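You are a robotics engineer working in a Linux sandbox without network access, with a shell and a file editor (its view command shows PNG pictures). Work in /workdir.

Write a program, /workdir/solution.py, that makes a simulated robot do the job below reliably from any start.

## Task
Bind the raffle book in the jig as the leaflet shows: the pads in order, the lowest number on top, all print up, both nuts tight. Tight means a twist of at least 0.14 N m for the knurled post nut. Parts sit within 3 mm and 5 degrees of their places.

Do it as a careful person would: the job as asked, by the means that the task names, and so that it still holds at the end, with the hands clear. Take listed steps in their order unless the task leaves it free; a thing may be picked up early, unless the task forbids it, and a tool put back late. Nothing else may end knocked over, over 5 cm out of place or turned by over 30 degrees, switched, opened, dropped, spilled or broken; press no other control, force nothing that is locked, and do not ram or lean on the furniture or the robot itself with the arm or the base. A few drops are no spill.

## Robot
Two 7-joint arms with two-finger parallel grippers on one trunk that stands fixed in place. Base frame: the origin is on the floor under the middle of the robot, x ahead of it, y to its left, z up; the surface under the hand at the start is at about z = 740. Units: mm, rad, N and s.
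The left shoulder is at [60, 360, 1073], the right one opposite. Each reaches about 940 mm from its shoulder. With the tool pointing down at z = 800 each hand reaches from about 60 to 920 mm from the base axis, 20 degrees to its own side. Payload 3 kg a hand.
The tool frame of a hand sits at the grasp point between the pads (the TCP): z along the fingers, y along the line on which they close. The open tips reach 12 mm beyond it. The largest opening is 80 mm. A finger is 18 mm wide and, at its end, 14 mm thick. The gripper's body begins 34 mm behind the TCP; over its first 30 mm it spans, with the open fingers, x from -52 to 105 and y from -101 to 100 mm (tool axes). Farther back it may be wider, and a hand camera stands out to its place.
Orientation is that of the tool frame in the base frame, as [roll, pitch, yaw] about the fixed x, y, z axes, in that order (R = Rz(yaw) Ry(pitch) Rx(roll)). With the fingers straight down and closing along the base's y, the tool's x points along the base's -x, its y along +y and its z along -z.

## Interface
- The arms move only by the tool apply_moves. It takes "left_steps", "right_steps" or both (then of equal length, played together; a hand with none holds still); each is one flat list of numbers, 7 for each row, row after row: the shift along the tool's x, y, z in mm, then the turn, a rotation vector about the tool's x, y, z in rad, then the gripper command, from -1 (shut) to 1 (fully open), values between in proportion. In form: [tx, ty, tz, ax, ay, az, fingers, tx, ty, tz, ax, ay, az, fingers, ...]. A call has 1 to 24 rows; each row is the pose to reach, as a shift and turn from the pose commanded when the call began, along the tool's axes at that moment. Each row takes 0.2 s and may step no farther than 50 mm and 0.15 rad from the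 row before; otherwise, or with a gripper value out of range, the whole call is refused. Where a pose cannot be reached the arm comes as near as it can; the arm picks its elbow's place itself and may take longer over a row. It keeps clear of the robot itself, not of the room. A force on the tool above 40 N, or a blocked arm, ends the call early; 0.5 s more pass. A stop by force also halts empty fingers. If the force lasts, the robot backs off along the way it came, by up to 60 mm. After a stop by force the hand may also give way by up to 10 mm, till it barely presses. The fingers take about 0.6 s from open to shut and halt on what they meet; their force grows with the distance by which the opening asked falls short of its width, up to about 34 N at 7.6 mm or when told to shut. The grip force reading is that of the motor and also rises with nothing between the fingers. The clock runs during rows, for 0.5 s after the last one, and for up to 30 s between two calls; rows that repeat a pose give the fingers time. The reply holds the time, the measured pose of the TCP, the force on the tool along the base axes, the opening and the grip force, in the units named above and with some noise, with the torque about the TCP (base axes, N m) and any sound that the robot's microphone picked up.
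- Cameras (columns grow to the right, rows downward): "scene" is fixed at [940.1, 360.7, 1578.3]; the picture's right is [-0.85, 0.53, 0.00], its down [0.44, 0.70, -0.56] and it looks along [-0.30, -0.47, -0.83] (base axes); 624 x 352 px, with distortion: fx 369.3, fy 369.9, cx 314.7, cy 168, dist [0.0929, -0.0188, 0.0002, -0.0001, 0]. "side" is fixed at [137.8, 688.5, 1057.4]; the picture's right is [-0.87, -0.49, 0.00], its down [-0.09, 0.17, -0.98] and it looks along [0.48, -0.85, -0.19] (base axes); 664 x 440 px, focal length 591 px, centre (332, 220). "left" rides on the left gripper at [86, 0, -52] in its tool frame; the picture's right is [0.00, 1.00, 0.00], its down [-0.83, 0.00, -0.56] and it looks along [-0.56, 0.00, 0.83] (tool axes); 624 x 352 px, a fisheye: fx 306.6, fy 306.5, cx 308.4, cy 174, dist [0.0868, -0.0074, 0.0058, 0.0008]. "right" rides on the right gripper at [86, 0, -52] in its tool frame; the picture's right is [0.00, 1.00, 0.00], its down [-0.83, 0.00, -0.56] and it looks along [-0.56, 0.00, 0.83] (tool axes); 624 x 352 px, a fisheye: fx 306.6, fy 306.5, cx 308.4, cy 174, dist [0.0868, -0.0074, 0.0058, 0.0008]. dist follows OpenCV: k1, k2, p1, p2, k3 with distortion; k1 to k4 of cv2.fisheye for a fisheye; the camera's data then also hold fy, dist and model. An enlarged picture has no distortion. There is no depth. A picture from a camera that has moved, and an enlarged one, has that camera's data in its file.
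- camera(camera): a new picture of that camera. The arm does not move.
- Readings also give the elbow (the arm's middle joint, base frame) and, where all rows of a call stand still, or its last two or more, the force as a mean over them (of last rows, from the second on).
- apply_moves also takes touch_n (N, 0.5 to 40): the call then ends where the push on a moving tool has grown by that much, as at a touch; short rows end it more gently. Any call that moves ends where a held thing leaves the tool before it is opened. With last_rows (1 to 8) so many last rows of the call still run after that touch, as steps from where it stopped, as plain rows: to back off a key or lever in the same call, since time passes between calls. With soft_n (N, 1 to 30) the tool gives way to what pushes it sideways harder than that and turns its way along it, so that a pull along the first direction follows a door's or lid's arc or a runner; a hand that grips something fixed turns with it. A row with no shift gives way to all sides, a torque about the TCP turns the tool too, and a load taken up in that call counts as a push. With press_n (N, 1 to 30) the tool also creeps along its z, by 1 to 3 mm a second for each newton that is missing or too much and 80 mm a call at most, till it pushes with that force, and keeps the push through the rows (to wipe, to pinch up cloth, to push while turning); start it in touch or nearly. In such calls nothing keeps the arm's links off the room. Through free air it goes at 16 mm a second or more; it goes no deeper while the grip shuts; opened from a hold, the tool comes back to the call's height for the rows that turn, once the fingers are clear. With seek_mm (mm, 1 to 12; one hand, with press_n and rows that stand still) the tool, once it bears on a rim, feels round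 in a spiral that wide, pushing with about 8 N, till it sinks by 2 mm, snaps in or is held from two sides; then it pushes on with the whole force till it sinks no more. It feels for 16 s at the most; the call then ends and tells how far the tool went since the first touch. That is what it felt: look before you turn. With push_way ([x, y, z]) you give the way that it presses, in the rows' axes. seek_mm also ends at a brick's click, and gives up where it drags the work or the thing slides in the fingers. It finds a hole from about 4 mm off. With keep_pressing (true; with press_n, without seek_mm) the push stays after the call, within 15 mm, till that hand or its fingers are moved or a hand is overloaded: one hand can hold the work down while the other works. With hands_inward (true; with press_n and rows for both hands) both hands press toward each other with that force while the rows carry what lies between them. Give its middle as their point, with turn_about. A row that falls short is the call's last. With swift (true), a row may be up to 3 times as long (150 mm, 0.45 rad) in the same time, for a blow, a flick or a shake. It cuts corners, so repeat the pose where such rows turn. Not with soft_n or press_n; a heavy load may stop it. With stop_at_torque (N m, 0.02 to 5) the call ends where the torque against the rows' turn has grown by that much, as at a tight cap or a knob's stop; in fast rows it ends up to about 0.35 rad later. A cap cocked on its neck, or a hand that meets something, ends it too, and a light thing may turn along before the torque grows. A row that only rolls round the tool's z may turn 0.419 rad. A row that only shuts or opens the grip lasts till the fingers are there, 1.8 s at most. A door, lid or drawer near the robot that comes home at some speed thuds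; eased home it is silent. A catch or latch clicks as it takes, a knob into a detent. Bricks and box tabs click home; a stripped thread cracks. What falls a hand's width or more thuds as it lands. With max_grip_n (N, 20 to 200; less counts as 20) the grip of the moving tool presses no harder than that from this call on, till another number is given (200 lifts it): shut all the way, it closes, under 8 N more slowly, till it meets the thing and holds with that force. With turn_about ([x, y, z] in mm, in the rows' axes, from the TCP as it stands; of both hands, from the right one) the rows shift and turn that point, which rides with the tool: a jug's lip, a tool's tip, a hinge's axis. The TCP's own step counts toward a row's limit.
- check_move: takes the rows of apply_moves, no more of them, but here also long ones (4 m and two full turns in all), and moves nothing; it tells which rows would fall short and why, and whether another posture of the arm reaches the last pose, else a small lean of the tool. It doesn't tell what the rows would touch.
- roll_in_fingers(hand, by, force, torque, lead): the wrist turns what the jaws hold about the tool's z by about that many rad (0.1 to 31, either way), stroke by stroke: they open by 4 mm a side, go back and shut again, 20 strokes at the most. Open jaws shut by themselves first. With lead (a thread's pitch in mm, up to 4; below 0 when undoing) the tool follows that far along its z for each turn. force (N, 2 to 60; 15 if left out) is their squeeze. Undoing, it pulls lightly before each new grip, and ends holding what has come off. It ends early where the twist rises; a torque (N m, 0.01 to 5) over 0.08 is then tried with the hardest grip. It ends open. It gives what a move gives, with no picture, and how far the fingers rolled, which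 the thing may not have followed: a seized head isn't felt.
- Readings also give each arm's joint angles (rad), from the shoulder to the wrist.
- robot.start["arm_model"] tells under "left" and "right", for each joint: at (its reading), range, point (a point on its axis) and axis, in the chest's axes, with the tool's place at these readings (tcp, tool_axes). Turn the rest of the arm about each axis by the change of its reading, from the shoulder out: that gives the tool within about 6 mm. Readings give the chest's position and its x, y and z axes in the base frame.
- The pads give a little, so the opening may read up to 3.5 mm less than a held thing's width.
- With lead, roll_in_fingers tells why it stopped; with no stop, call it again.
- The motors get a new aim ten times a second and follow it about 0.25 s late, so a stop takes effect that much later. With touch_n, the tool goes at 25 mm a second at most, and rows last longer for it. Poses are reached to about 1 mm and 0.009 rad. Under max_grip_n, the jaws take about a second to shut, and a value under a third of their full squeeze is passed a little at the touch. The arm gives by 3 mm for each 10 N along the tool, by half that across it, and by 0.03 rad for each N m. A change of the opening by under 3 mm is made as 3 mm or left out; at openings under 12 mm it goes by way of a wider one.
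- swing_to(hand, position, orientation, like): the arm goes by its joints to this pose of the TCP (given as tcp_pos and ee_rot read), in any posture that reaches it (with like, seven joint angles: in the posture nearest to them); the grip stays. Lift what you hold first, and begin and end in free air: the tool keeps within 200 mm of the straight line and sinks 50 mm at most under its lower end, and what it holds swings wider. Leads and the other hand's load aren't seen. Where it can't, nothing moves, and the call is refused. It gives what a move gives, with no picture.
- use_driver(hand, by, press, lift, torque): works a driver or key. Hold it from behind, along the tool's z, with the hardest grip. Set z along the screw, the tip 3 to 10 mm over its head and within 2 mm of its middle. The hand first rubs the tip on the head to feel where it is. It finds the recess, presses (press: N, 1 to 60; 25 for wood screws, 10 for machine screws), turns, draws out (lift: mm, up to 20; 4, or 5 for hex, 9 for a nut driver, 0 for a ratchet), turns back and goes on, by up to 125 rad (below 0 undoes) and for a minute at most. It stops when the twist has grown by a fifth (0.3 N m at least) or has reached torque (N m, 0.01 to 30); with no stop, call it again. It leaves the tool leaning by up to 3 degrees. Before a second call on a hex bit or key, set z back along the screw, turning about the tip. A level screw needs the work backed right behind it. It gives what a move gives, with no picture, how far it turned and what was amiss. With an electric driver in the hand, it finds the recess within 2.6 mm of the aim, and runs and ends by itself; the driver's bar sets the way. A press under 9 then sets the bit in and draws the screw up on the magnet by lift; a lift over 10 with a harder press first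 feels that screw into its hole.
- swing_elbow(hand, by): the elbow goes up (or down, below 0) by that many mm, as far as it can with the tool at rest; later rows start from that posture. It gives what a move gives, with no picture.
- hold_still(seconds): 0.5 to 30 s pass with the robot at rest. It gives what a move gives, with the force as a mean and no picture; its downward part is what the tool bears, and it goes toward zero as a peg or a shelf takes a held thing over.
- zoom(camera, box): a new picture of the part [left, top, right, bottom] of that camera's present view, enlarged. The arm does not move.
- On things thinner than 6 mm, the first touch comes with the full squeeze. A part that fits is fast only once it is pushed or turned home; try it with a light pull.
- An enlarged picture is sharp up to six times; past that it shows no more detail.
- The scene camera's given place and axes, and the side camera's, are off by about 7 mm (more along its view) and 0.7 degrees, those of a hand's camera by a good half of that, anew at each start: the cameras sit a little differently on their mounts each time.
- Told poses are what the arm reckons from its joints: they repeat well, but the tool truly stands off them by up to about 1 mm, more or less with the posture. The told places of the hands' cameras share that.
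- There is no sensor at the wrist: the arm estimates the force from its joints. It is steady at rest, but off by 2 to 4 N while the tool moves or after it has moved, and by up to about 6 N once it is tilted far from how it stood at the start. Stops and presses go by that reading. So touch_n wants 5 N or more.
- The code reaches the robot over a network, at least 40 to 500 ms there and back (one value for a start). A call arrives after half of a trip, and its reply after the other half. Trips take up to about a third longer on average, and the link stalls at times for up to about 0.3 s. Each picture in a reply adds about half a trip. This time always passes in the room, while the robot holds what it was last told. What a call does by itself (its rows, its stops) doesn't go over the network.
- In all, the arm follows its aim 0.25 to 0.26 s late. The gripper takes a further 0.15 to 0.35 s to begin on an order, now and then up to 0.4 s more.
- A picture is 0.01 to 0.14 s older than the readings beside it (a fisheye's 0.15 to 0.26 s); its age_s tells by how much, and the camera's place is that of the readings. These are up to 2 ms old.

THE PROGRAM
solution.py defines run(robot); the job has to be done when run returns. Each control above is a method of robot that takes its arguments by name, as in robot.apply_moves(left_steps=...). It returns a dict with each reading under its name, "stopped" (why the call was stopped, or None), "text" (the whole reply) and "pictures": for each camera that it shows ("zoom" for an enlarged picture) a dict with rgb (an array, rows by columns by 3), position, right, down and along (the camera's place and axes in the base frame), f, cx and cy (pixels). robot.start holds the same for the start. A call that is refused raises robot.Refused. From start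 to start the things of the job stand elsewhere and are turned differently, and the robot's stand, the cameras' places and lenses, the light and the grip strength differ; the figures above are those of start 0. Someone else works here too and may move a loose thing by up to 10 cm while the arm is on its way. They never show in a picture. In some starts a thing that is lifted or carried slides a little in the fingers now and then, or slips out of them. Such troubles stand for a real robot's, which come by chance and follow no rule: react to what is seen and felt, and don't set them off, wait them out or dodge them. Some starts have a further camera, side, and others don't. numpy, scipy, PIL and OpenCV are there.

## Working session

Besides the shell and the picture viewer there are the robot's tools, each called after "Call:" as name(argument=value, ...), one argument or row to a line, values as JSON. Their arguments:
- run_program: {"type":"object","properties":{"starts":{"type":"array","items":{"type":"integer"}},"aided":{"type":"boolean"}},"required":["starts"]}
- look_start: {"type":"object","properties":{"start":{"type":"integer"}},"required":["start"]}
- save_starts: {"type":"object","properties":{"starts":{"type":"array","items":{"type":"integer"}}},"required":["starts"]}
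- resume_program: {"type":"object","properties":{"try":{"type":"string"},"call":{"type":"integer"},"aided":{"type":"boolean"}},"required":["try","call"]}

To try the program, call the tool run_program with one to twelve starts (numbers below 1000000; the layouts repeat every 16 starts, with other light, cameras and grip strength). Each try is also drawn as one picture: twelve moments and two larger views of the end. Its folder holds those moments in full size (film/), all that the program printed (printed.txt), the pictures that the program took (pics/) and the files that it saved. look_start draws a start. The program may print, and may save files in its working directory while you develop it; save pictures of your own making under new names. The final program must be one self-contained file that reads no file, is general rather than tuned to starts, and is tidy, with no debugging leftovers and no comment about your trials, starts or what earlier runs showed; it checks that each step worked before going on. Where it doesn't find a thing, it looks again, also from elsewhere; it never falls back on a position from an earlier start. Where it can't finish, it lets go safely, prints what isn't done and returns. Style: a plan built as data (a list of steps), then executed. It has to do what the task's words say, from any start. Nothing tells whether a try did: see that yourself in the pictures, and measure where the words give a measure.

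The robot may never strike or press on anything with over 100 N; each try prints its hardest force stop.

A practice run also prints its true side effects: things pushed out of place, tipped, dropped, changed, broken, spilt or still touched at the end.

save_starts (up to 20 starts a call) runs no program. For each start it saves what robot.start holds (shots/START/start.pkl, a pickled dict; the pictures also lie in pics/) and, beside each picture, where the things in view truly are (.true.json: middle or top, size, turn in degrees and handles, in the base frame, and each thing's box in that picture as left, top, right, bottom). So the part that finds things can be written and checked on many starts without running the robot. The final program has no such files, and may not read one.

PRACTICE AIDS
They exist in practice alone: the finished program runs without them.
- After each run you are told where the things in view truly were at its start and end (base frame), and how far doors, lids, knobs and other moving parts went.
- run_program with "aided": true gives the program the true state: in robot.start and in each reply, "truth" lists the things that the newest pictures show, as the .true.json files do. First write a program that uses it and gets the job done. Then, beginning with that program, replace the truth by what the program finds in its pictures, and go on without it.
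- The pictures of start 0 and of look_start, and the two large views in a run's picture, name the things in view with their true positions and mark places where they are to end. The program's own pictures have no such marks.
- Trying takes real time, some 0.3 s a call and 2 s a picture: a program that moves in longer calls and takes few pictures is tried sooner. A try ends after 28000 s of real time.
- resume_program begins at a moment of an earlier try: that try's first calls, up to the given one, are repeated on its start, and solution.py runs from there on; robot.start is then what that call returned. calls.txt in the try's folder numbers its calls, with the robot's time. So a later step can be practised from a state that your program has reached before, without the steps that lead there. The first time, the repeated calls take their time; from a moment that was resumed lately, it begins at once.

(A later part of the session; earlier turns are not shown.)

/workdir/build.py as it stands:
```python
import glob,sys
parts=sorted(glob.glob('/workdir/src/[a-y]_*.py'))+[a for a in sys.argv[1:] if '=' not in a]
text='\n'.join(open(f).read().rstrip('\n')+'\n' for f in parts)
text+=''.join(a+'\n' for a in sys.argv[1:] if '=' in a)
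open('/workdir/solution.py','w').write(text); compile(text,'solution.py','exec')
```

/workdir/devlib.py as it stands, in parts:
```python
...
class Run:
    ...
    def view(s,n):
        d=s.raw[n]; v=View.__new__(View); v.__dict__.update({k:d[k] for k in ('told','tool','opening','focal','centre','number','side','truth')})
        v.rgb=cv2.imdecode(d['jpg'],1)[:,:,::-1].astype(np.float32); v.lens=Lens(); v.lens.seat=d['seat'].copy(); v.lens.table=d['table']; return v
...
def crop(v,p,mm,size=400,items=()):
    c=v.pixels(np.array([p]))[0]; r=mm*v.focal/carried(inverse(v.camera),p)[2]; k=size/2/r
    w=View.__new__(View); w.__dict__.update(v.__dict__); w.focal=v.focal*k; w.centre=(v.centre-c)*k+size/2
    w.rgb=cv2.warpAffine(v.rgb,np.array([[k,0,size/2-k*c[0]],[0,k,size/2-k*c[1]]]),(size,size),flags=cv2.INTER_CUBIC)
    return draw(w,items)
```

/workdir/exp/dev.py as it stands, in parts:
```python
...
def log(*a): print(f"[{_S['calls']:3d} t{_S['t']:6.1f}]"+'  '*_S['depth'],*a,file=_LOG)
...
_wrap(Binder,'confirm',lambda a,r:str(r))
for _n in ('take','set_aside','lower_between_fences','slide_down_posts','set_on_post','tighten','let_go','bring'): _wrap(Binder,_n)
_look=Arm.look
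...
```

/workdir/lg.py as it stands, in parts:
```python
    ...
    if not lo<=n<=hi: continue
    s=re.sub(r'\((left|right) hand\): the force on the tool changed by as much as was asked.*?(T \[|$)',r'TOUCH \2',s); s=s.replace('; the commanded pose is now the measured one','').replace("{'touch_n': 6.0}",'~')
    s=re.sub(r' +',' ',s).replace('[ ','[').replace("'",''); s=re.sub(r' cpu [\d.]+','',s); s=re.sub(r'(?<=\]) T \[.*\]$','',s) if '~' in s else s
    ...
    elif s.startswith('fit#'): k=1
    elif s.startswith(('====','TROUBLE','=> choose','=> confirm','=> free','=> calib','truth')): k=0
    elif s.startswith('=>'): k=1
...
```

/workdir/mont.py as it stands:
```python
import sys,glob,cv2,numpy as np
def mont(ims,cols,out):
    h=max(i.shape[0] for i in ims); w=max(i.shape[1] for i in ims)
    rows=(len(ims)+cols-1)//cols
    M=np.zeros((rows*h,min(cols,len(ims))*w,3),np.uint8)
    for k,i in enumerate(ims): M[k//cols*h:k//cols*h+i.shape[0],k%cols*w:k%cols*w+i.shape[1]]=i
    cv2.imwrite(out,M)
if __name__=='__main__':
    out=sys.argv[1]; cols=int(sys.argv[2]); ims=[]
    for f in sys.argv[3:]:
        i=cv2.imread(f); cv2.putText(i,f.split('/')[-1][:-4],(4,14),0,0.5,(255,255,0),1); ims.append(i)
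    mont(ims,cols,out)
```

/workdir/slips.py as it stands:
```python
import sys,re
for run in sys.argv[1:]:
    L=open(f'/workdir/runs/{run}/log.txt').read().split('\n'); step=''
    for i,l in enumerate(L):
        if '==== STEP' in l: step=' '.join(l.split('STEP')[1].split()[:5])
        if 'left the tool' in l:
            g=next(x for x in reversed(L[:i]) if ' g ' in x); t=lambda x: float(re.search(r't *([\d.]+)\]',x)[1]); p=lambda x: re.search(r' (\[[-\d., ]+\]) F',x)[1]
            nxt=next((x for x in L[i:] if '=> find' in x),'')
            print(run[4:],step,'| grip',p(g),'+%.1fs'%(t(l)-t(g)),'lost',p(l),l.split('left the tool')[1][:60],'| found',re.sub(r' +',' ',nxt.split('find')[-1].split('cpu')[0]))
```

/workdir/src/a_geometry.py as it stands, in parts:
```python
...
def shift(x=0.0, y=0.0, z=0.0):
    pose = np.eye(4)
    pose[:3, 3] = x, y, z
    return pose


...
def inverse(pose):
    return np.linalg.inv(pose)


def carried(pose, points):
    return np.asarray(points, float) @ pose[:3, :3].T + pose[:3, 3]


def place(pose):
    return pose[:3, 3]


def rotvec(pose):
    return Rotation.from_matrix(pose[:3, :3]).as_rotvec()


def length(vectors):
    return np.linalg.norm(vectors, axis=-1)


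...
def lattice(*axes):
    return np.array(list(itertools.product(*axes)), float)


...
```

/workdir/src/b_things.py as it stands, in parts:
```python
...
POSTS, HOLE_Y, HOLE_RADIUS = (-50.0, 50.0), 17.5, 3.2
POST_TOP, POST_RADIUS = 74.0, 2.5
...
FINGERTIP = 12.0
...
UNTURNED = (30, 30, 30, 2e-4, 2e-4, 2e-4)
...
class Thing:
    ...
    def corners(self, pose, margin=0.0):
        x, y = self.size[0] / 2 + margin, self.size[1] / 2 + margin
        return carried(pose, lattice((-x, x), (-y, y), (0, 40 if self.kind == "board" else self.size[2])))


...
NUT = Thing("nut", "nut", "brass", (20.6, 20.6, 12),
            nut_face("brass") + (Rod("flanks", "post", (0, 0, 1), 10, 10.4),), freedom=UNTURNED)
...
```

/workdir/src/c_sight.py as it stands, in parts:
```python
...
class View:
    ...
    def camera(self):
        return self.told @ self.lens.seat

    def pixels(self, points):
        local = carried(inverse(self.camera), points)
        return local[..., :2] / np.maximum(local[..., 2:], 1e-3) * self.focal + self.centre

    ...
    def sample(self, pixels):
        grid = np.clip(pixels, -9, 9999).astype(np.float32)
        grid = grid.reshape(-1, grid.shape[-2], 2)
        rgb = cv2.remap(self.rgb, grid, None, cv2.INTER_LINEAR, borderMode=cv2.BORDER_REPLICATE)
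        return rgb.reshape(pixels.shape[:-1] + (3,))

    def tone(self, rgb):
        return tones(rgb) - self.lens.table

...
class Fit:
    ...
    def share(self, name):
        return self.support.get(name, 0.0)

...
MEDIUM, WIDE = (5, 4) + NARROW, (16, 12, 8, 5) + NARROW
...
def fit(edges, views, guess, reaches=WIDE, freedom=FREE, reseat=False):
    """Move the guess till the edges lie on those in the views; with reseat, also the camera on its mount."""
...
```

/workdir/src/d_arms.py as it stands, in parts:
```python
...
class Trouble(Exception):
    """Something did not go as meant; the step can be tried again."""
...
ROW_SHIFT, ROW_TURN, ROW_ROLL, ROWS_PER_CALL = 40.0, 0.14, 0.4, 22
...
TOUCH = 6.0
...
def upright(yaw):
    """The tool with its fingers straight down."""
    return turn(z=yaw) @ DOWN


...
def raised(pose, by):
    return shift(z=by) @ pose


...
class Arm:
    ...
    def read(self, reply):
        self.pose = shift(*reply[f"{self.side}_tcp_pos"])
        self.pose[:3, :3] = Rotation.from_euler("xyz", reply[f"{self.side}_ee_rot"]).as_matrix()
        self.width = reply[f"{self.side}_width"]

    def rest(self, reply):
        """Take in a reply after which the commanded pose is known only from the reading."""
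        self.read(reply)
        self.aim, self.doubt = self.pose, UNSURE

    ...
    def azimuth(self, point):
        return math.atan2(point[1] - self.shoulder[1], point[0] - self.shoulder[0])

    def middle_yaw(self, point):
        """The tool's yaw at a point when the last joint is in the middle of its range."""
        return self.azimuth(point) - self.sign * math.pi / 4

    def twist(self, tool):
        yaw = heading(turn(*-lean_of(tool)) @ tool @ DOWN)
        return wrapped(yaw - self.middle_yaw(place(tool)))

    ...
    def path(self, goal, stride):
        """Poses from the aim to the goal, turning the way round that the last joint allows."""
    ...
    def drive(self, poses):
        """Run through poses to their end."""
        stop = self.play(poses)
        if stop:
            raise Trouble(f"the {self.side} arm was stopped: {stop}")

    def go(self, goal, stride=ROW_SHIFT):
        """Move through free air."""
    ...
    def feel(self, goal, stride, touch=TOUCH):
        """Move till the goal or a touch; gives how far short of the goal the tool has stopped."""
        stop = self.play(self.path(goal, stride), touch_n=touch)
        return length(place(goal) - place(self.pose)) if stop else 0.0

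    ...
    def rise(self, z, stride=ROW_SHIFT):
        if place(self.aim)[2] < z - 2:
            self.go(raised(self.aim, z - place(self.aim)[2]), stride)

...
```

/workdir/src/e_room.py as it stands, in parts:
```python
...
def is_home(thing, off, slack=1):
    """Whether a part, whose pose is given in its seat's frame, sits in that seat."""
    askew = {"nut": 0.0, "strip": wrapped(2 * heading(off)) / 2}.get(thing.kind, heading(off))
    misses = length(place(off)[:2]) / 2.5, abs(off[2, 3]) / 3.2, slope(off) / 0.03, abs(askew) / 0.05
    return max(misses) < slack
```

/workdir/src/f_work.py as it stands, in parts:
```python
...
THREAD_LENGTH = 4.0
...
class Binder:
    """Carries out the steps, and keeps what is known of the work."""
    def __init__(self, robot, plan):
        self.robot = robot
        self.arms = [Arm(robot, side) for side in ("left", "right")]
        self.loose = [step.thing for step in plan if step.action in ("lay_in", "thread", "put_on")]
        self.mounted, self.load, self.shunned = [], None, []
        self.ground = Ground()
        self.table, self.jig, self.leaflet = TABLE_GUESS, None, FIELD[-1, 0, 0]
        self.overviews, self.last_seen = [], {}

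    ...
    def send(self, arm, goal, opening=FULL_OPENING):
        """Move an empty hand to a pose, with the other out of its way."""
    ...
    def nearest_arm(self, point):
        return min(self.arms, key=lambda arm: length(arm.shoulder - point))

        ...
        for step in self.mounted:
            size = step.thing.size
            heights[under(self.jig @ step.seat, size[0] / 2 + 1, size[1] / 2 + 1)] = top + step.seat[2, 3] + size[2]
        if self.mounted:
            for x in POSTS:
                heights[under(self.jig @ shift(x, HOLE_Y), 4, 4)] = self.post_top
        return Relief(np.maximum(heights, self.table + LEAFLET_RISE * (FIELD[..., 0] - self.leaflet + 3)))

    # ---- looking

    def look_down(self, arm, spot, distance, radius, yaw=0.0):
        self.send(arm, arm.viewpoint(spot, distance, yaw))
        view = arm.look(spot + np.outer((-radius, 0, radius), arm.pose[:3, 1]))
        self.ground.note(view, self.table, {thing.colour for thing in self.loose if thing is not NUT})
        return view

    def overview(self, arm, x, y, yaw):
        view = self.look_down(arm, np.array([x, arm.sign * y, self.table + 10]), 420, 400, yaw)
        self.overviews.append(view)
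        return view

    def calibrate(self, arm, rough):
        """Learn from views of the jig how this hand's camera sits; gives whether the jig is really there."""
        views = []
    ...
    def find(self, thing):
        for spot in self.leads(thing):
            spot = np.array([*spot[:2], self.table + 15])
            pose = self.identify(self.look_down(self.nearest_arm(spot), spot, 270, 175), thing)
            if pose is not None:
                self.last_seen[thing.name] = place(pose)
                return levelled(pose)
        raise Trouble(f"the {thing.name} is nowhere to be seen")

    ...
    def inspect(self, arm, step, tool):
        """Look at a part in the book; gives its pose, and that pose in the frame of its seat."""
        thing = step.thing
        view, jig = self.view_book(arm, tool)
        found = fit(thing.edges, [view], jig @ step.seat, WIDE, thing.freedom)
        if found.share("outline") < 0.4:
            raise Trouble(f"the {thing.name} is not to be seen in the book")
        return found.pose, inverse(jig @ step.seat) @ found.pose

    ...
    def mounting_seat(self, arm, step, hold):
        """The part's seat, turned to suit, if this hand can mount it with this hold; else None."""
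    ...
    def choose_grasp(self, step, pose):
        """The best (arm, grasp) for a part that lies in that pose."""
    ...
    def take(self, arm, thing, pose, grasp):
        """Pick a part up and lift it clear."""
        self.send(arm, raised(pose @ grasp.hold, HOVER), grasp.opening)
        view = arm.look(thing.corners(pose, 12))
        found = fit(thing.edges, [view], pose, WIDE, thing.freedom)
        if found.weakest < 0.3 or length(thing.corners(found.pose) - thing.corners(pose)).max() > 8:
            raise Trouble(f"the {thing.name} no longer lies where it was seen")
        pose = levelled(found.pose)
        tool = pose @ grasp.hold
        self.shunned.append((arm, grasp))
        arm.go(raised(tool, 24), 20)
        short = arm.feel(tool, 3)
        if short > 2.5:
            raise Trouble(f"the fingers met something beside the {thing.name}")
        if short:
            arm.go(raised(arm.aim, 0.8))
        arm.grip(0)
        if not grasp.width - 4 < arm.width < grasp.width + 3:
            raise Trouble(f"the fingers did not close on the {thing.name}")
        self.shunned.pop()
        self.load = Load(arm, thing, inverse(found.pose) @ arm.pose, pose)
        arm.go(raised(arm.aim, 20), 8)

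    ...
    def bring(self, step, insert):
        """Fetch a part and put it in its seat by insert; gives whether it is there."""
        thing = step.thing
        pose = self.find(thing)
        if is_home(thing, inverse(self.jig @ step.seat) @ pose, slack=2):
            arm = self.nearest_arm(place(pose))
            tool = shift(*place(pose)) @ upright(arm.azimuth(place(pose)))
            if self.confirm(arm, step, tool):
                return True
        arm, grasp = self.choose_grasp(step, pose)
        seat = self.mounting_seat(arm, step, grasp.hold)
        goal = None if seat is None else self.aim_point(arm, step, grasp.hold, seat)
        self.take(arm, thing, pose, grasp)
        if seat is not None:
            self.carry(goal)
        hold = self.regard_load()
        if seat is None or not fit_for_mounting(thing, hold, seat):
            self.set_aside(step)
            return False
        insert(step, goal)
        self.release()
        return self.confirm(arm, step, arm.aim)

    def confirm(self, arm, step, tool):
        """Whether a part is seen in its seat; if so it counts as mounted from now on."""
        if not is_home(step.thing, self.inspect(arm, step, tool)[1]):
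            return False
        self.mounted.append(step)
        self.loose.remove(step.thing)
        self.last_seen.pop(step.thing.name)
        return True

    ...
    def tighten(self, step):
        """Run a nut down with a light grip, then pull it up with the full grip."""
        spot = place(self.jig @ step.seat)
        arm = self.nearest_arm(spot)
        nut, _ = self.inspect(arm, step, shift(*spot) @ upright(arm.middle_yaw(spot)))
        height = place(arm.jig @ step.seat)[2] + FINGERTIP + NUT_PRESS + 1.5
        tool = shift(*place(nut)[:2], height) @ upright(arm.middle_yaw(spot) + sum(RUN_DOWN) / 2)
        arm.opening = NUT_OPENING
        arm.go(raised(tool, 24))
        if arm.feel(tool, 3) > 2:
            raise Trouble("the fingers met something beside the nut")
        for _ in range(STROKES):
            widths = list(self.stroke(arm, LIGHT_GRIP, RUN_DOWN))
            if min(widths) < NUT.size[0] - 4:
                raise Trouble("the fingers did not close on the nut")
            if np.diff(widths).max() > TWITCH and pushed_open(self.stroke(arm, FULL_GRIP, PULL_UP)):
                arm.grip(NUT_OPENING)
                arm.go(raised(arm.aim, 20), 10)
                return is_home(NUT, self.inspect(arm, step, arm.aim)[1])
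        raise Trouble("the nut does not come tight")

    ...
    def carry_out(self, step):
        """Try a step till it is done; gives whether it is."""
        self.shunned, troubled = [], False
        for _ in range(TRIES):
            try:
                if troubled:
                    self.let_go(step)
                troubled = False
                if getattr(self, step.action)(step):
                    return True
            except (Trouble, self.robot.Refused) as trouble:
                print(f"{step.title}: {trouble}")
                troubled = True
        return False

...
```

Call:
run_program(
  starts=[3,4,5,6,8,10,11,13],
  aided=true,
)

```text
start 3: the program ran to its end; ended at 926 s after 554 calls; force stops 0; side effects: none; picture: runs/019_start3/film.png
truly, at the start (base frame, mm): back board with posts middle [402.0, 122.0, 783.0], turned 53.0 degrees; orange ticket pad middle [621.0, -371.0, 756.0], turned -83.0 degrees; blue ticket pad middle [666.0, 170.0, 756.0], turned -84.0 degrees; green ticket pad middle [535.0, -379.0, 756.0], turned -84.0 degrees; pink ticket pad middle [580.0, 158.0, 756.0], turned -80.0 degrees; yellow ticket pad middle [708.0, -364.0, 756.0], turned -87.0 degrees; white ticket pad middle [752.0, 183.0, 756.0], turned -81.0 degrees; lettered cover board middle [795.0, -356.0, 754.0], turned -85.0 degrees; clamp strip middle [727.0, -26.0, 754.0], turned -100.0 degrees; knurled post nut middle [819.0, -174.0, 746.0], turned 123.0 degrees; knurled post nut middle [512.0, -37.0, 746.0], turned -11.0 degrees; pad rest middle [622.0, 164.0, 746.0], turned -82.0 degrees; strip rest middle [727.0, -26.0, 746.0], turned -100.0 degrees; pad rest middle [664.0, -368.0, 746.0], turned -85.0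 degrees
truly, at the end (base frame, mm): back board with posts middle [605.0, -120.0, 789.0], turned -90.0 degrees; orange ticket pad middle [605.0, -121.0, 760.0], turned -91.0 degrees; blue ticket pad middle [605.0, -120.0, 767.0], turned -90.0 degrees; green ticket pad middle [605.0, -121.0, 775.0], turned -90.0 degrees; pink ticket pad middle [605.0, -121.0, 783.0], turned -90.0 degrees; yellow ticket pad middle [605.0, -120.0, 791.0], turned -90.0 degrees; white ticket pad middle [604.0, -120.0, 799.0], turned -90.0 degrees; lettered cover board middle [605.0, -120.0, 805.0], turned -90.0 degrees; clamp strip middle [622.0, -120.0, 810.0], turned -91.0 degrees; knurled post nut middle [622.0, -170.0, 818.0], turned -6.0 degrees; knurled post nut middle [623.0, -70.0, 818.0], turned -116.0 degrees; pad rest middle [664.0, -368.0, 746.0], turned -85.0 degrees; pad rest middle [622.0, 164.0, 746.0], turned -82.0 degrees

start 4: the program ran to its end; ended at 986 s after 585 calls; force stops 0; side effects: none; picture: runs/019_start4/film.png
truly, at the start (base frame, mm): back board with posts middle [567.0, -17.0, 782.0], turned -114.0 degrees; orange ticket pad middle [581.0, -365.0, 756.0], turned -70.0 degrees; blue ticket pad middle [776.0, 140.0, 756.0], turned -97.0 degrees; green ticket pad middle [498.0, -392.0, 756.0], turned -71.0 degrees; pink ticket pad middle [689.0, 148.0, 756.0], turned -94.0 degrees; yellow ticket pad middle [663.0, -337.0, 756.0], turned -74.0 degrees; white ticket pad middle [862.0, 133.0, 756.0], turned -94.0 degrees; lettered cover board middle [746.0, -310.0, 754.0], turned -72.0 degrees; clamp strip middle [797.0, -105.0, 754.0], turned -100.0 degrees; knurled post nut middle [865.0, -52.0, 746.0], turned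 -105.0 degrees; knurled post nut middle [751.0, 6.0, 746.0], turned -24.0 degrees; pad rest middle [622.0, -351.0, 746.0], turned -72.0 degrees; strip rest middle [797.0, -105.0, 746.0], turned -100.0 degrees; pad rest middle [732.0, 144.0, 746.0], turned -95.0 degrees
truly, at the end (base frame, mm): back board with posts middle [655.0, -120.0, 789.0], turned -90.0 degrees; orange ticket pad middle [655.0, -120.0, 760.0], turned -90.0 degrees; blue ticket pad middle [655.0, -119.0, 767.0], turned -90.0 degrees; green ticket pad middle [655.0, -120.0, 775.0], turned -90.0 degrees; pink ticket pad middle [655.0, -119.0, 783.0], turned -90.0 degrees; yellow ticket pad middle [655.0, -120.0, 791.0], turned -90.0 degrees; white ticket pad middle [655.0, -120.0, 799.0], turned -90.0 degrees; lettered cover board middle [655.0, -120.0, 805.0], turned -90.0 degrees; clamp strip middle [673.0, -120.0, 809.0], turned -90.0 degrees; knurled post nut middle [672.0, -170.0, 818.0], turned -14.0 degrees; knurled post nut middle [673.0, -70.0, 818.0], turned -142.0 degrees; pad rest middle [622.0, -351.0, 746.0], turned -72.0 degrees

start 5: the program ran to its end; ended at 657 s after 393 calls; force stops 0; side effects: none; picture: runs/019_start5/film.png
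truly, at the start (base frame, mm): back board with posts middle [537.0, 13.0, 789.0], turned 143.0 degrees; orange ticket pad middle [546.0, -288.0, 756.0], turned -85.0 degrees; blue ticket pad middle [655.0, 205.0, 756.0], turned -94.0 degrees; green ticket pad middle [459.0, -294.0, 756.0], turned -86.0 degrees; pink ticket pad middle [568.0, 208.0, 756.0], turned -90.0 degrees; yellow ticket pad middle [633.0, -283.0, 756.0], turned -89.0 degrees; white ticket pad middle [742.0, 203.0, 756.0], turned -91.0 degrees; lettered cover board middle [720.0, -278.0, 754.0], turned -87.0 degrees; clamp strip middle [755.0, -92.0, 754.0], turned -56.0 degrees; knurled post nut middle [657.0, 100.0, 746.0], turned 67.0 degrees; pad rest middle [589.0, -286.0, 746.0], turned -87.0 degrees; pad rest middle [611.0, 207.0, 746.0], turned -92.0 degrees; strip rest middle [755.0, -92.0, 746.0], turned -56.0 degrees
truly, at the end (base frame, mm): back board with posts middle [605.0, -20.0, 789.0], turned -90.0 degrees; orange ticket pad middle [606.0, -20.0, 760.0], turned -90.0 degrees; blue ticket pad middle [605.0, -20.0, 768.0], turned -90.0 degrees; green ticket pad middle [605.0, -20.0, 776.0], turned -90.0 degrees; pink ticket pad middle [606.0, -20.0, 784.0], turned -90.0 degrees; yellow ticket pad middle [605.0, -20.0, 792.0], turned -90.0 degrees; white ticket pad middle [605.0, -20.0, 800.0], turned -90.0 degrees; lettered cover board middle [605.0, -19.0, 806.0], turned -90.0 degrees; clamp strip middle [623.0, -20.0, 810.0], turned -90.0 degrees; knurled post nut middle [623.0, 30.0, 823.0], turned 67.0 degrees; knurled post nut middle [541.0, 7.0, 746.0], turned -134.0 degrees; pad rest middle [589.0, -287.0, 746.0], turned -87.0 degrees; pad rest middle [611.0,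 207.0, 746.0], turned -92.0 degrees
thread the white pad on the posts: the part slipped out of the fingers
tighten the left nut: the nut is not to be seen in the book
tighten the left nut: the nut is not to be seen in the book
tighten the left nut: the nut is not to be seen in the book
tighten the left nut: the nut is not to be seen in the book
tighten the left nut: the nut is not to be seen in the book
tighten the left nut: the nut is not to be seen in the book
tighten the left nut: the nut is not to be seen in the book
tighten the left nut: the nut is not to be seen in the book
tighten the left nut: the nut is not to be seen in the book
tighten the left nut: the nut is not to be seen in the book
not done: tighten the left nut
not done: put a nut on the right post
not done: tighten the right nut
not done: make sure that the left nut is still tight

start 6: the program ran to its end; ended at 578 s after 340 calls; force stops 0; side effects: none; picture: runs/019_start6/film.png
truly, at the start (base frame, mm): back board with posts middle [545.0, -47.0, 784.0], turned -39.0 degrees; orange ticket pad middle [674.0, -405.0, 756.0], turned -73.0 degrees; blue ticket pad middle [773.0, 97.0, 756.0], turned -95.0 degrees; green ticket pad middle [590.0, -428.0, 756.0], turned -73.0 degrees; pink ticket pad middle [686.0, 101.0, 756.0], turned -91.0 degrees; yellow ticket pad middle [758.0, -381.0, 756.0], turned -76.0 degrees; white ticket pad middle [860.0, 93.0, 756.0], turned -92.0 degrees; lettered cover board middle [842.0, -358.0, 754.0], turned -74.0 degrees; clamp strip middle [834.0, -156.0, 754.0], turned -87.0 degrees; knurled post nut middle [572.0, -269.0, 746.0], turned -3.0 degrees; knurled post nut middle [688.0, -13.0, 746.0], turned -68.0 degrees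; pad rest middle [716.0, -393.0, 746.0], turned -74.0 degrees; pad rest middle [729.0, 99.0, 746.0], turned -93.0 degrees; strip rest middle [834.0, -156.0, 746.0], turned -87.0 degrees
truly, at the end (base frame, mm): back board with posts middle [655.0, -170.0, 789.0], turned -90.0 degrees; orange ticket pad middle [655.0, -170.0, 760.0], turned -90.0 degrees; blue ticket pad middle [655.0, -170.0, 768.0], turned -90.0 degrees; green ticket pad middle [655.0, -171.0, 776.0], turned -90.0 degrees; pink ticket pad middle [655.0, -170.0, 784.0], turned -90.0 degrees; yellow ticket pad middle [655.0, -170.0, 792.0], turned -90.0 degrees; white ticket pad middle [656.0, -170.0, 800.0], turned -90.0 degrees; lettered cover board middle [656.0, -170.0, 816.0], turned -90.0 degrees; clamp strip middle [834.0, -156.0, 754.0], turned -87.0 degrees; knurled post nut middle [572.0, -269.0, 746.0], turned -3.0 degrees; knurled post nut middle [688.0, -13.0, 746.0], turned -68.0 degrees; pad rest middle [715.0, -393.0, 746.0], turned -74.0 degrees
thread the cover on the posts: the part slipped out of the fingers
thread the cover on the posts: the posts are not where they belong
thread the cover on the posts: the posts are not where they belong
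thread the cover on the posts: the posts are not where they belong
thread the cover on the posts: the posts are not where they belong
thread the cover on the posts: the posts are not where they belong
thread the cover on the posts: the posts are not where they belong
thread the cover on the posts: the posts are not where they belong
thread the cover on the posts: the posts are not where they belong
thread the cover on the posts: the posts are not where they belong
not done: thread the cover on the posts
not done: thread the clamp strip on the posts
not done: put a nut on the left post
not done: tighten the left nut
not done: put a nut on the right post
not done: tighten the right nut
not done: make sure that the left nut is still tight

start 8: the program ran to its end; ended at 947 s after 587 calls; force stops 0; side effects: none; picture: runs/019_start8/film.png
truly, at the start (base frame, mm): back board with posts middle [480.0, -4.0, 783.0], turned 25.0 degrees; orange ticket pad middle [609.0, -377.0, 756.0], turned -69.0 degrees; blue ticket pad middle [697.0, 205.0, 756.0], turned -112.0 degrees; green ticket pad middle [527.0, -406.0, 756.0], turned -69.0 degrees; pink ticket pad middle [615.0, 234.0, 756.0], turned -108.0 degrees; yellow ticket pad middle [691.0, -348.0, 756.0], turned -72.0 degrees; white ticket pad middle [779.0, 175.0, 756.0], turned -109.0 degrees; lettered cover board middle [772.0, -318.0, 754.0], turned -70.0 degrees; clamp strip middle [736.0, -122.0, 754.0], turned -78.0 degrees; knurled post nut middle [685.0, 46.0, 746.0], turned -22.0 degrees; knurled post nut middle [594.0, 77.0, 746.0], turned -7.0 degrees; pad rest middle [655.0, 220.0, 746.0], turned -110.0 degrees; strip rest middle [736.0, -122.0, 746.0], turned -78.0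 degrees; pad rest middle [649.0, -363.0, 746.0], turned -70.0 degrees
truly, at the end (base frame, mm): back board with posts middle [605.0, -70.0, 789.0], turned -90.0 degrees; orange ticket pad middle [605.0, -70.0, 760.0], turned -90.0 degrees; blue ticket pad middle [605.0, -70.0, 767.0], turned -90.0 degrees; green ticket pad middle [605.0, -71.0, 775.0], turned -90.0 degrees; pink ticket pad middle [605.0, -70.0, 783.0], turned -90.0 degrees; yellow ticket pad middle [605.0, -71.0, 791.0], turned -91.0 degrees; white ticket pad middle [605.0, -70.0, 799.0], turned -90.0 degrees; lettered cover board middle [605.0, -70.0, 805.0], turned -90.0 degrees; clamp strip middle [622.0, -71.0, 810.0], turned -90.0 degrees; knurled post nut middle [622.0, -121.0, 818.0], turned 164.0 degrees; knurled post nut middle [623.0, -21.0, 818.0], turned -112.0 degrees; pad rest middle [649.0, -362.0, 746.0], turned -70.0 degrees; pad rest middle [655.0, 220.0, 746.0], turned -110.0 degrees

start 10: the program ran to its end; ended at 751 s after 380 calls; force stops 0; side effects: none; picture: runs/019_start10/film.png
truly, at the start (base frame, mm): back board with posts middle [424.0, 307.0, 785.0], turned 174.0 degrees; orange ticket pad middle [523.0, -290.0, 756.0], turned -92.0 degrees; blue ticket pad middle [683.0, 238.0, 756.0], turned -100.0 degrees; green ticket pad middle [436.0, -284.0, 756.0], turned -93.0 degrees; pink ticket pad middle [597.0, 250.0, 756.0], turned -97.0 degrees; yellow ticket pad middle [610.0, -296.0, 756.0], turned -96.0 degrees; white ticket pad middle [769.0, 226.0, 756.0], turned -97.0 degrees; lettered cover board middle [696.0, -302.0, 754.0], turned -94.0 degrees; clamp strip middle [754.0, -88.0, 754.0], turned -63.0 degrees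; knurled post nut middle [816.0, 27.0, 746.0], turned -50.0 degrees; knurled post nut middle [706.0, 44.0, 746.0], turned 87.0 degrees; pad rest middle [566.0, -293.0, 746.0], turned -94.0 degrees; strip rest middle [754.0, -88.0, 746.0], turned -63.0 degrees; pad rest middle [640.0, 244.0, 746.0], turned -98.0 degrees
truly, at the end (base frame, mm): back board with posts middle [606.0, -20.0, 789.0], turned -90.0 degrees; orange ticket pad middle [606.0, -20.0, 760.0], turned -90.0 degrees; blue ticket pad middle [606.0, -20.0, 768.0], turned -90.0 degrees; green ticket pad middle [606.0, -21.0, 776.0], turned -90.0 degrees; pink ticket pad middle [606.0, -21.0, 784.0], turned -90.0 degrees; yellow ticket pad middle [606.0, -21.0, 792.0], turned -90.0 degrees; white ticket pad middle [605.0, -20.0, 800.0], turned -90.0 degrees; lettered cover board middle [606.0, -20.0, 806.0], turned -90.0 degrees; clamp strip middle [623.0, -21.0, 810.0], turned -90.0 degrees; knurled post nut middle [623.0, 30.0, 823.0], turned -96.0 degrees; knurled post nut middle [706.0, 44.0, 746.0], turned 87.0 degrees; pad rest middle [566.0, -293.0, 746.0], turned -94.0 degrees; pad rest middle [640.0, 244.0, 746.0], turned -98.0 degrees
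tighten the left nut: the nut is not to be seen in the book
tighten the left nut: the nut is not to be seen in the book
tighten the left nut: the nut is not to be seen in the book
tighten the left nut: the nut is not to be seen in the book
tighten the left nut: the nut is not to be seen in the book
tighten the left nut: the nut is not to be seen in the book
tighten the left nut: the nut is not to be seen in the book
tighten the left nut: the nut is not to be seen in the book
tighten the left nut: the nut is not to be seen in the book
tighten the left nut: the nut is not to be seen in the book
not done: tighten the left nut
not done: put a nut on the right post
not done: tighten the right nut
not done: make sure that the left nut is still tight

start 11: the program ran to its end; ended at 1160 s after 645 calls; force stops 0; side effects: none; picture: runs/019_start11/film.png
truly, at the start (base frame, mm): back board with posts middle [493.0, 277.0, 787.0], turned -53.0 degrees; orange ticket pad middle [629.0, -252.0, 756.0], turned -93.0 degrees; blue ticket pad middle [724.0, 208.0, 756.0], turned -104.0 degrees; green ticket pad middle [542.0, -245.0, 756.0], turned -94.0 degrees; pink ticket pad middle [639.0, 227.0, 756.0], turned -101.0 degrees; yellow ticket pad middle [715.0, -259.0, 756.0], turned -97.0 degrees; white ticket pad middle [809.0, 189.0, 756.0], turned -101.0 degrees; lettered cover board middle [802.0, -267.0, 754.0], turned -95.0 degrees; clamp strip middle [756.0, -89.0, 754.0], turned -88.0 degrees; knurled post nut middle [782.0, 26.0, 746.0], turned -137.0 degrees; knurled post nut middle [564.0, -100.0, 746.0], turned 174.0 degrees; pad rest middle [681.0, 218.0, 746.0], turned -102.0 degrees
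truly, at the end (base frame, mm): back board with posts middle [655.0, -20.0, 789.0], turned -90.0 degrees; orange ticket pad middle [655.0, -20.0, 760.0], turned -90.0 degrees; blue ticket pad middle [654.0, -20.0, 767.0], turned -90.0 degrees; green ticket pad middle [656.0, -20.0, 775.0], turned -90.0 degrees; pink ticket pad middle [655.0, -20.0, 783.0], turned -91.0 degrees; yellow ticket pad middle [655.0, -20.0, 791.0], turned -90.0 degrees; white ticket pad middle [655.0, -20.0, 799.0], turned -90.0 degrees; lettered cover board middle [655.0, -19.0, 805.0], turned -90.0 degrees; clamp strip middle [673.0, -20.0, 809.0], turned -90.0 degrees; knurled post nut middle [672.0, -70.0, 818.0], turned -73.0 degrees; knurled post nut middle [673.0, 30.0, 818.0], turned 108.0 degrees; pad rest middle [671.0, -256.0, 746.0], turned -95.0 degrees; pad rest middle [681.0, 218.0, 746.0], turned -102.0 degrees
thread the pink pad on the posts: the part slipped out of the fingers
thread the clamp strip on the posts: the part slipped out of the fingers
make sure that the left nut is still tight: the nut is not to be seen in the book
make sure that the left nut is still tight: the nut is not to be seen in the book

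start 13: the program ran to its end; ended at 1064 s after 562 calls; force stops 0; side effects: none; picture: runs/019_start13/film.png
truly, at the start (base frame, mm): back board with posts middle [457.0, 145.0, 788.0], turned 121.0 degrees; orange ticket pad middle [628.0, -343.0, 756.0], turned -83.0 degrees; blue ticket pad middle [670.0, 129.0, 756.0], turned -112.0 degrees; green ticket pad middle [541.0, -351.0, 756.0], turned -83.0 degrees; pink ticket pad middle [589.0, 159.0, 756.0], turned -108.0 degrees; yellow ticket pad middle [714.0, -334.0, 756.0], turned -86.0 degrees; white ticket pad middle [752.0, 100.0, 756.0], turned -109.0 degrees; lettered cover board middle [801.0, -326.0, 754.0], turned -84.0 degrees; clamp strip middle [730.0, -144.0, 754.0], turned -108.0 degrees; knurled post nut middle [825.0, -150.0, 746.0], turned -31.0 degrees; knurled post nut middle [743.0, -30.0, 746.0], turned -114.0 degrees; strip rest middle [730.0, -144.0, 746.0], turned -108.0 degrees; pad rest middle [670.0, -339.0, 746.0], turned -84.0 degrees; pad rest middle [629.0, 144.0, 746.0], turned -110.0 degrees
truly, at the end (base frame, mm): back board with posts middle [605.0, -121.0, 789.0], turned -90.0 degrees; orange ticket pad middle [605.0, -120.0, 760.0], turned -90.0 degrees; blue ticket pad middle [605.0, -121.0, 767.0], turned -91.0 degrees; green ticket pad middle [605.0, -120.0, 775.0], turned -91.0 degrees; pink ticket pad middle [605.0, -120.0, 783.0], turned -91.0 degrees; yellow ticket pad middle [604.0, -121.0, 791.0], turned -90.0 degrees; white ticket pad middle [604.0, -121.0, 799.0], turned -90.0 degrees; lettered cover board middle [604.0, -121.0, 805.0], turned -90.0 degrees; clamp strip middle [622.0, -121.0, 810.0], turned -90.0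 degrees; knurled post nut middle [623.0, -71.0, 818.0], turned 167.0 degrees; knurled post nut middle [622.0, -171.0, 818.0], turned 79.0 degrees; pad rest middle [670.0, -339.0, 746.0], turned -84.0 degrees
```

```bash
cd /workdir && for r in 5 10 11; do grep -m2 -B2 "TROUBLE the nut is not" runs/019_start$r/log.txt | grep fit# | head -2 | cut -c1-160; done; python lg.py 019_start6 2 | awk '/STEP 8 /,0' | cut -c1-170 | uniq | head -36;  python slips.py 019_start{3,4,5,6,8,10,11,13} | sed 's/; the commanded pose is now the measured one//' | cut -c1-220
```

```text
[364 t 627.7]     fit#102 v88 wood [605.21 -20.25 752.92] yaw -90.27 n [-0.04  0.02] {'outline': 0.76, 'screws': 0.48}
[364 t 627.7]     fit#103 v88 brass [617.61  45.26 833.3 ] yaw -90.27 n [-0.04  0.02] {'outline': 0.3, 'holes': 0.19, 'flanks': 0.79}
[351 t 711.8]     fit#95 v83 wood [606.21 -19.5  752.79] yaw -90.16 n [-0.04 -0.03] {'outline': 0.76, 'screws': 0.58}
[351 t 711.8]     fit#96 v83 brass [618.1   45.32 832.45] yaw -90.16 n [-0.04 -0.03] {'outline': 0.25, 'holes': 0.12, 'flanks': 0.71}
[618 t1115.1]     fit#133 v106 wood [654.09 -20.84 753.2 ] yaw -89.70 n [0.07 0.03] {'outline': 0.79, 'screws': 0.53}
[618 t1115.1]     fit#134 v106 brass [667.39  41.48 824.84] yaw -89.70 n [0.07 0.03] {'outline': 0.28, 'holes': 0.25, 'flanks': 0.71}
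264 ==== STEP 8 thread the cover on the posts leaflet 980.0 table 740.3186957481066
269 fit#71 v65 red [846.49 -351.37 732.59] yaw 96.67 n [-22.86 20.76] {outline: 0.63, holes: 0.0}
269 fit#72 v65 red [846.49 -351.37 732.59] yaw -83.33 n [-22.84 20.76] {outline: 0.63, holes: 0.0}
269 fit#73 v65 red [841.62 -358.43 753.78] yaw 105.56 n [1.45 0.17] {outline: 1.0, holes: 0.0}
269 fit#74 v65 red [841.71 -358.42 753.26] yaw -74.46 n [0.73 0.09] {outline: 1.0, holes: 1.0}
269 => find [841.71 -358.42 753.26] yaw -74.46 n [0. 0.]
269 => choose_grasp right [8. -0. 12.8] lean [0. 0. 0.] yaw 180 cost 0.0 open 69
272 fit#75 v66 wood [655.03 -170.42 753.16] yaw -90.07 n [0.02 0.04] {outline: 0.86, screws: 0.56}
272 fit#76 v66 post [655.58 -170.39 753.16] yaw -90.05 n [0.02 0.04] {posts: 0.96, tips: 1.0}
272 => aim_point [655.6 -170.35 805.16] yaw -90.05 n [0.02 0.04]
272 take right cover
276 fit#77 v67 red [841.64 -358.31 752.66] yaw -74.49 n [0.01 0.11] {outline: 1.0, holes: 0.97}
278 . appl r 9 ~ [843.4, -366.0, 765.3] F [-1.7, -0.5, 2.9] w 69.0
279 . appl r 2 {max_grip_n: 200.0} [843.5, -365.8, 765.4] F [-1.7, -0.5, 2.8] w 55.0 g 30.0
282 . appl r 8 [655.2, -178.5, 853.3] F [-0.3, -0.3, 1.4] w 44.9 stopped in row 8 (right hand): the held thing left the tool
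282 TROUBLE the part slipped out of the fingers
282 let_go thread the cover on the posts
283 . appl r 2 {max_grip_n: 200.0} [655.2, -178.5, 853.4] F [-0.5, -0.1, 1.2] w 0.0 g 23.2
284 . appl r 2 {max_grip_n: 200.0} [655.2, -178.5, 853.4] F [-0.4, -0.1, 1.3] w 12.0 g 0.1
287 fit#78 v68 red [657.33 -170.62 814.65] yaw 89.98 n [-21.39 -0.18] {outline: 0.9, holes: 0.0}
287 fit#79 v68 red [657.35 -170.53 814.43] yaw -90.03 n [-21.23 -0.18] {outline: 0.91, holes: 0.53}
287 => find [657.35 -170.53 814.43] yaw -90.03 n [-21.23 -0.18]
287 => choose_grasp right [24. -0. 12.8] lean [0. 0. 0.] yaw 180 cost 1.3 open 69
290 fit#80 v69 wood [655.27 -170.3 753.42] yaw -90.13 n [0.02 0.04] {outline: 0.62, screws: 0.5}
290 fit#81 v69 post [650.32 -172.56 753.42] yaw -83.94 n [0.02 0.04] {posts: 0.21, tips: 1.0}
290 TROUBLE the posts are not where they belong
290 let_go thread the cover on the posts
293 fit#82 v70 red [657.27 -170.41 814.64] yaw 89.97 n [-21.23 -0.21] {outline: 0.95, holes: 0.0}
293 fit#83 v70 red [657.28 -170.33 814.56] yaw -90.04 n [-21.18 -0.15] {outline: 0.96, holes: 0.59}
293 => find [657.28 -170.33 814.56] yaw -90.04 n [-21.18 -0.15]
293 => choose_grasp right [8. -0. 12.8] lean [0. 0. 0.] yaw 180 cost 0.0 open 69
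296 fit#84 v71 wood [654.93 -170.2 753.59] yaw -90.10 n [0.02 0.04] {outline: 0.6, screws: 0.61}
296 fit#85 v71 post [655.25 -170.35 753.59] yaw -90.13 n [0.02 0.04] {posts: 0.14, tips: 0.95}
296 TROUBLE the posts are not where they belong
296 let_go thread the cover on the posts
299 fit#86 v72 red [657. -170.46 814.81] yaw 89.96 n [-21.32 -0.21] {outline: 0.97, holes: 0.0}
start5 7 thread the white pad | grip [742.1, 211.1, 765.0] +2.7s lost [741.9, 210.8, 853.0]  | found  [741.3 201.78 752.34] yaw -91.41 n [0. 0.] 
start6 8 thread the cover on | grip [843.5, -365.8, 765.4] +4.9s lost [655.2, -178.5, 853.3]  | found  [ 657.35 -170.53 814.43] yaw -90.03 n [-21.23 -0.18] 
start11 5 thread the pink pad | grip [639.3, 234.0, 765.3] +3.2s lost [639.2, 233.1, 853.8]  | found  [637.24 226.11 752.15] yaw -100.29 n [0. 0.] 
start11 9 thread the clamp strip | grip [452.5, 3.8, 754.2] +3.0s lost [452.3, 4.3, 854.9]  | found  [458.24 -4.99 738.39] yaw 70.69 n [ 6.21 -2.04] 
```

```bash
cd /workdir && cat > t9.py <<'EOF'
from devlib import *
ims=[]
for run,n in (('019_start5',103),('019_start10',96),('019_start11',134)):
    R=Run(run); f=R.fits[n]; v=R.view(f['views'][-1]); g=f['guess']
    r=fit(NUT.edges,[v],raised(g,2),MEDIUM,UNTURNED); print(place(r.pose),r.support)
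    ims.append(crop(v,carried(g,[0,0,6]),45,400,[(NUT.edges,r.pose,(255,255,0)),(NUT.edges,f['pose'],(0,0,255))]))
    pts=carried(r.pose,[(6,0,12),(-6,0,12),(0,6,12),(0,-6,12)]); print(n,*v.tone(v.sample(v.pixels(pts)[None]))[0])
R=Run('019_start6'); f=R.fits[81]; ims.append(crop(R.view(69),carried(f['guess'],[0,0,50]),110,400))
mont(ims,4,'v/a.png')
EOF
python t9.py; cat > touches.py <<'EOF'
import sys,re
for run in sys.argv[1:]:
    out=[]; ctx=''; step=''
    for l in open(f'/workdir/runs/{run}/log.txt'):
        if '==== STEP' in l: step=l.split('STEP')[1].split()[0]
        m=re.search(r'\] +(take|set_aside|lower_between|slide_down|set_on_post|tighten|press_home)',l)
        if m:
            ctx=m[1]
            if ctx=='set_aside': out.append(f'{step}:ASIDE')
        if 'as much as was asked' in l and ctx!='set_aside': out.append(f"{step}:{ctx[:5]}@{float(re.search(r', ([0-9.]+)\] F',l)[1]):.0f}")
        if 'seek_mm' in l: out.append('seek')
        m=re.search(r'(sound|heard|thud|crack)[^|]*',l)
        if m: out.append(f'{step}:'+m[0][:40].strip())
    print(run[4:],' '.join(out))
EOF
python touches.py 019_start{3,4,5,6,8,10,11,13}
```

```text
[622.87  30.66 817.9 ] {'outline': 0.975, 'holes': 1.0, 'flanks': 0.9285714285714286}
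103 [ 0.43  0.38 -0.29] [ 0.4   0.4  -0.37] [ 0.4   0.37 -0.33] [ 0.43  0.38 -0.34]
[623.89  30.81 817.63] {'outline': 0.975, 'holes': 1.0, 'flanks': 0.9285714285714286}
96 [ 0.13  0.37 -0.36] [ 0.06  0.37 -0.41] [ 0.08  0.36 -0.38] [ 0.1   0.38 -0.36]
[672.12  29.48 812.76] {'outline': 1.0, 'holes': 0.8125, 'flanks': 0.8571428571428571}
134 [ 0.25  0.38 -0.33] [ 0.17  0.38 -0.36] [ 0.24  0.38 -0.33] [ 0.2   0.39 -0.35]
start3 
start4 7:ASIDE 12:ASIDE
start5 8:slide@838 8:slide@838
start6 7:take@764 7:ASIDE
start8 7:ASIDE 10:set_o@832
start10 10:ASIDE
start11 7:ASIDE 9:ASIDE 9:take@754 10:ASIDE
start13 10:ASIDE
```

View /workdir/v/a.png

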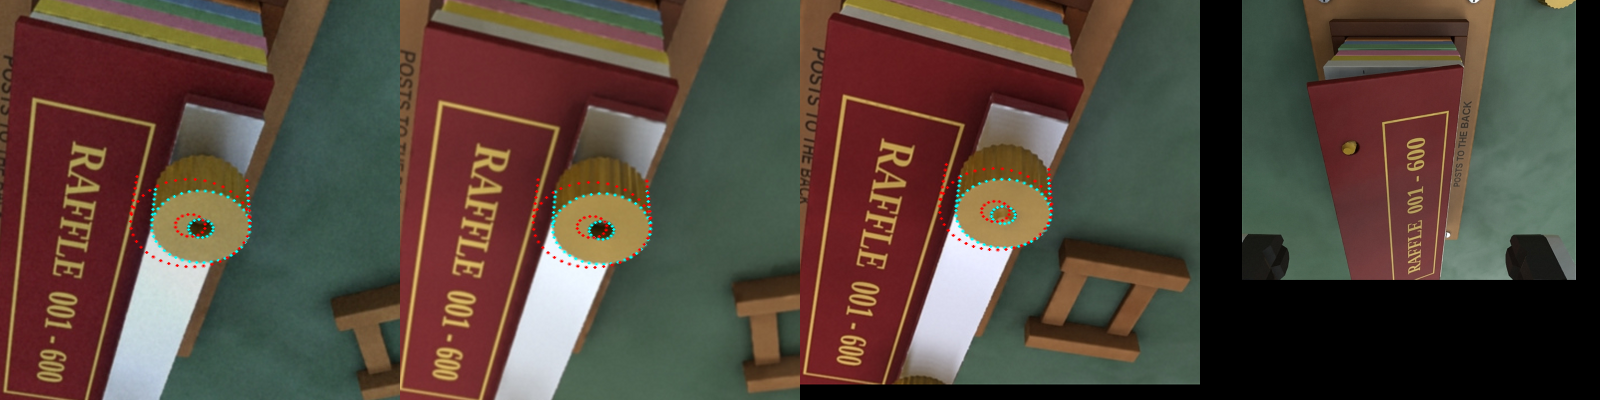

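```bash
cd /workdir && python - <<'EOF'
def sub(path, old, new):
    s=open(path).read(); assert s.count(old)==1, (path, old); open(path,'w').write(s.replace(old,new))
f='src/f_work.py'
sub(f,'''        found = fit(thing.edges, [view], jig @ step.seat, WIDE, thing.freedom)
        if found.share("outline") < 0.4:''','''        guess = raised(jig @ step.seat, THREAD_LENGTH / 2 if step.action == "tighten" else 0)
        found = fit(thing.edges, [view], guess, MEDIUM, thing.freedom)
        if found.share("outline") < 0.4:''')
sub(f,'''self.look_down(self.nearest_arm(spot), spot, 270, 175), thing)''','''self.look_down(self.nearest_arm(spot), spot, 270, 175, self.fresh_yaw), thing)''')
sub(f,'''    # ---- looking

''','''    # ---- looking

    @property
    def fresh_yaw(self):
        """Turns the hand anew after each setback, so that it looks from elsewhere."""
        return (0.0, 1.0, -0.8, 1.8)[self.setbacks % 4]

''')
sub(f,'''        self.mounted, self.load, self.shunned = [], None, []''','''        self.mounted, self.load, self.shunned, self.setbacks = [], None, [], 0''')
sub(f,'''        self.shunned, troubled = [], False''','''        self.shunned, self.setbacks, troubled = [], 0, False''')
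sub(f,'''                troubled = True
''','''                self.setbacks, troubled = self.setbacks + 1, True
''')
sub(f,'''        nut, _ = self.inspect(arm, step, shift(*spot) @ upright(arm.middle_yaw(spot)))''','''        nut, _ = self.inspect(arm, step, shift(*spot) @ upright(arm.middle_yaw(spot) + self.fresh_yaw))''')
sub(f,'''        if is_home(thing, inverse(self.jig @ step.seat) @ pose, slack=2):
            arm = self.nearest_arm(place(pose))
            tool = shift(*place(pose)) @ upright(arm.azimuth(place(pose)))
            if self.confirm(arm, step, tool):
                return True
        arm, grasp = self.choose_grasp(step, pose)
        seat = self.mounting_seat(arm, step, grasp.hold)
''','''        in_book = inverse(self.jig) @ pose
        if is_threaded(thing, in_book, step.seat) and not self.pressed:
            return self.press_home(step, in_book)
        arm, grasp = self.choose_grasp(step, pose)
        hides_posts = self.mounted and length(place(in_book)[:2]) < 110 and thing.corners(in_book)[:, 2].max() > 25
        seat = None if hides_posts else self.mounting_seat(arm, step, grasp.hold)
''')
sub(f,'''    def confirm(self''','''    def press_home(self, step, in_book):
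        """Push down a part that has slipped onto the posts; gives whether it is then in its seat."""
        thing = step.thing
        arm = self.nearest_arm(place(self.jig @ step.seat))
        spot = shift(math.copysign(14, in_book[2, 0] * in_book[0, 0]), HOLE_Y - 9, step.seat[2, 3] + thing.size[2])
        tools = [self.jig @ spot @ upright(yaw) @ shift(z=-FINGERTIP) for yaw in (0, math.pi)]
        tool = min(tools, key=lambda tool: abs(arm.twist(tool)))
        self.pressed = True
        if thing is not NUT and not is_home(thing, inverse(step.seat) @ in_book):
            above = raised(tool, self.post_top + 30 - place(tool)[2])
            self.send(arm, above, 0)
            arm.feel(tool, 3, 2 * TOUCH)
            arm.go(above, 10)
        return self.confirm(arm, step, tool)

    def confirm(self''')
sub(f,'''        self.shunned, self.setbacks, troubled = [], 0, False''','''        self.shunned, self.setbacks, self.pressed, troubled = [], 0, False, False''')
sub(f,'''        self.shunned.pop()
''','''        self.shunned.pop()
        self.pressed = False
''')
sub(f,'''self.setbacks = [], None, [], 0''','''self.setbacks, self.pressed = [], None, [], 0, False''')
s=open('src/e_room.py').read()
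s+='''

def is_threaded(thing, in_book, seat):
    """Whether a part, whose pose is given in the back board's frame, has the posts in its holes."""
    if thing.kind in ("board", "nut"):
        return is_home(thing, inverse(seat) @ in_book, slack=2)
    holes = carried(in_book, lattice(POSTS, (thing.hole_y,), (0,)))
    misses = np.hypot(abs(holes[:, 0]) - POSTS[1], holes[:, 1] - HOLE_Y)
    return misses.max() < 5 and holes[:, 2].max() < POST_TOP
'''
open('src/e_room.py','w').write(s)
EOF
sed -i "s/'set_on_post',/'set_on_post','press_home',/" exp/dev.py
cat > exp/drops.py <<'EOF'
import random
DROP_P=0.8
_carry=Binder.carry; _dropped=set()
def carry(self,pose):
    key=len(self.mounted); load=self.load; arm=load.arm
    rnd=random.Random(int(abs(self.robot.start['left_tcp_pos'][0])*1000)+key*7+DROP_SEED)
    if key in _dropped or place(pose)[2]<self.table+8 or rnd.random()>DROP_P: return _carry(self,pose)
    _dropped.add(key)
    floor=self.post_top+14 if self.mounted else self.table+45
    goal=raised(pose,max(0.0,floor-place(pose)[2]))@load.hold
    arm.rise(place(goal)[2]); poses=arm.path(goal,ROW_SHIFT)+[goal]*2
    if len(poses)>22: arm.drive(poses[:-22]); poses=poses[-22:]
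    cut=rnd.randrange(max(0,len(poses)-6),len(poses)-1) if rnd.random()<0.5 else rnd.randrange(0,len(poses)-1)
    wide=2*min(arm.width+16,80)/80-1
    rows=[float(v) for i,p in enumerate(poses) for s in [inverse(arm.aim)@p] for v in (*place(s),*rotvec(s),wide if i>=cut else -1)]
    arm.rest(self.robot.apply_moves(**{arm.side+'_steps':rows})); arm.opening=arm.width+5
    self.robot.hold_still(seconds=1.5); self.last_seen[load.thing.name]=place(poses[min(cut+1,len(poses)-1)]); self.load=None
    arm.rise(self.clear_height+60); T=[]
    for cam in ('scene',arm.side): T+=self.robot.camera(camera=cam).get('truth') or []
    word=load.thing.name.split()[0]; seen={str(t['centre']):t for t in T if word in t['name'] and 'rest' not in t['name']}
    log('DROP',load.thing.name,'left',round(float(length(place(poses[cut])-place(goal)))),[(carried(inverse(self.jig),t['centre']).round().astype(int).tolist(),t['tilt']) for t in seen.values()])
    raise Trouble('drop')
Binder.carry=carry
def tighten(self,step): return True
Binder.tighten=tighten
_print=print
def print(*a,**k):
    if 'file' in k: return _print(*a,**k)
    if str(a[0]).startswith('not done') and not _S.get('said'): _S['said']=1; _print(*a)
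    elif not str(a[0]).startswith('not done') and 'Error' in str(a[0]): _print(*a)
EOF
sed -i "s/'=> calib','truth'))/'=> calib','truth','DROP'))/" lg.py
python build.py exp/dev.py exp/drops.py DROP_SEED=0 && python -c "import solution" && rm -f log.txt
```

```text
(no output)
```

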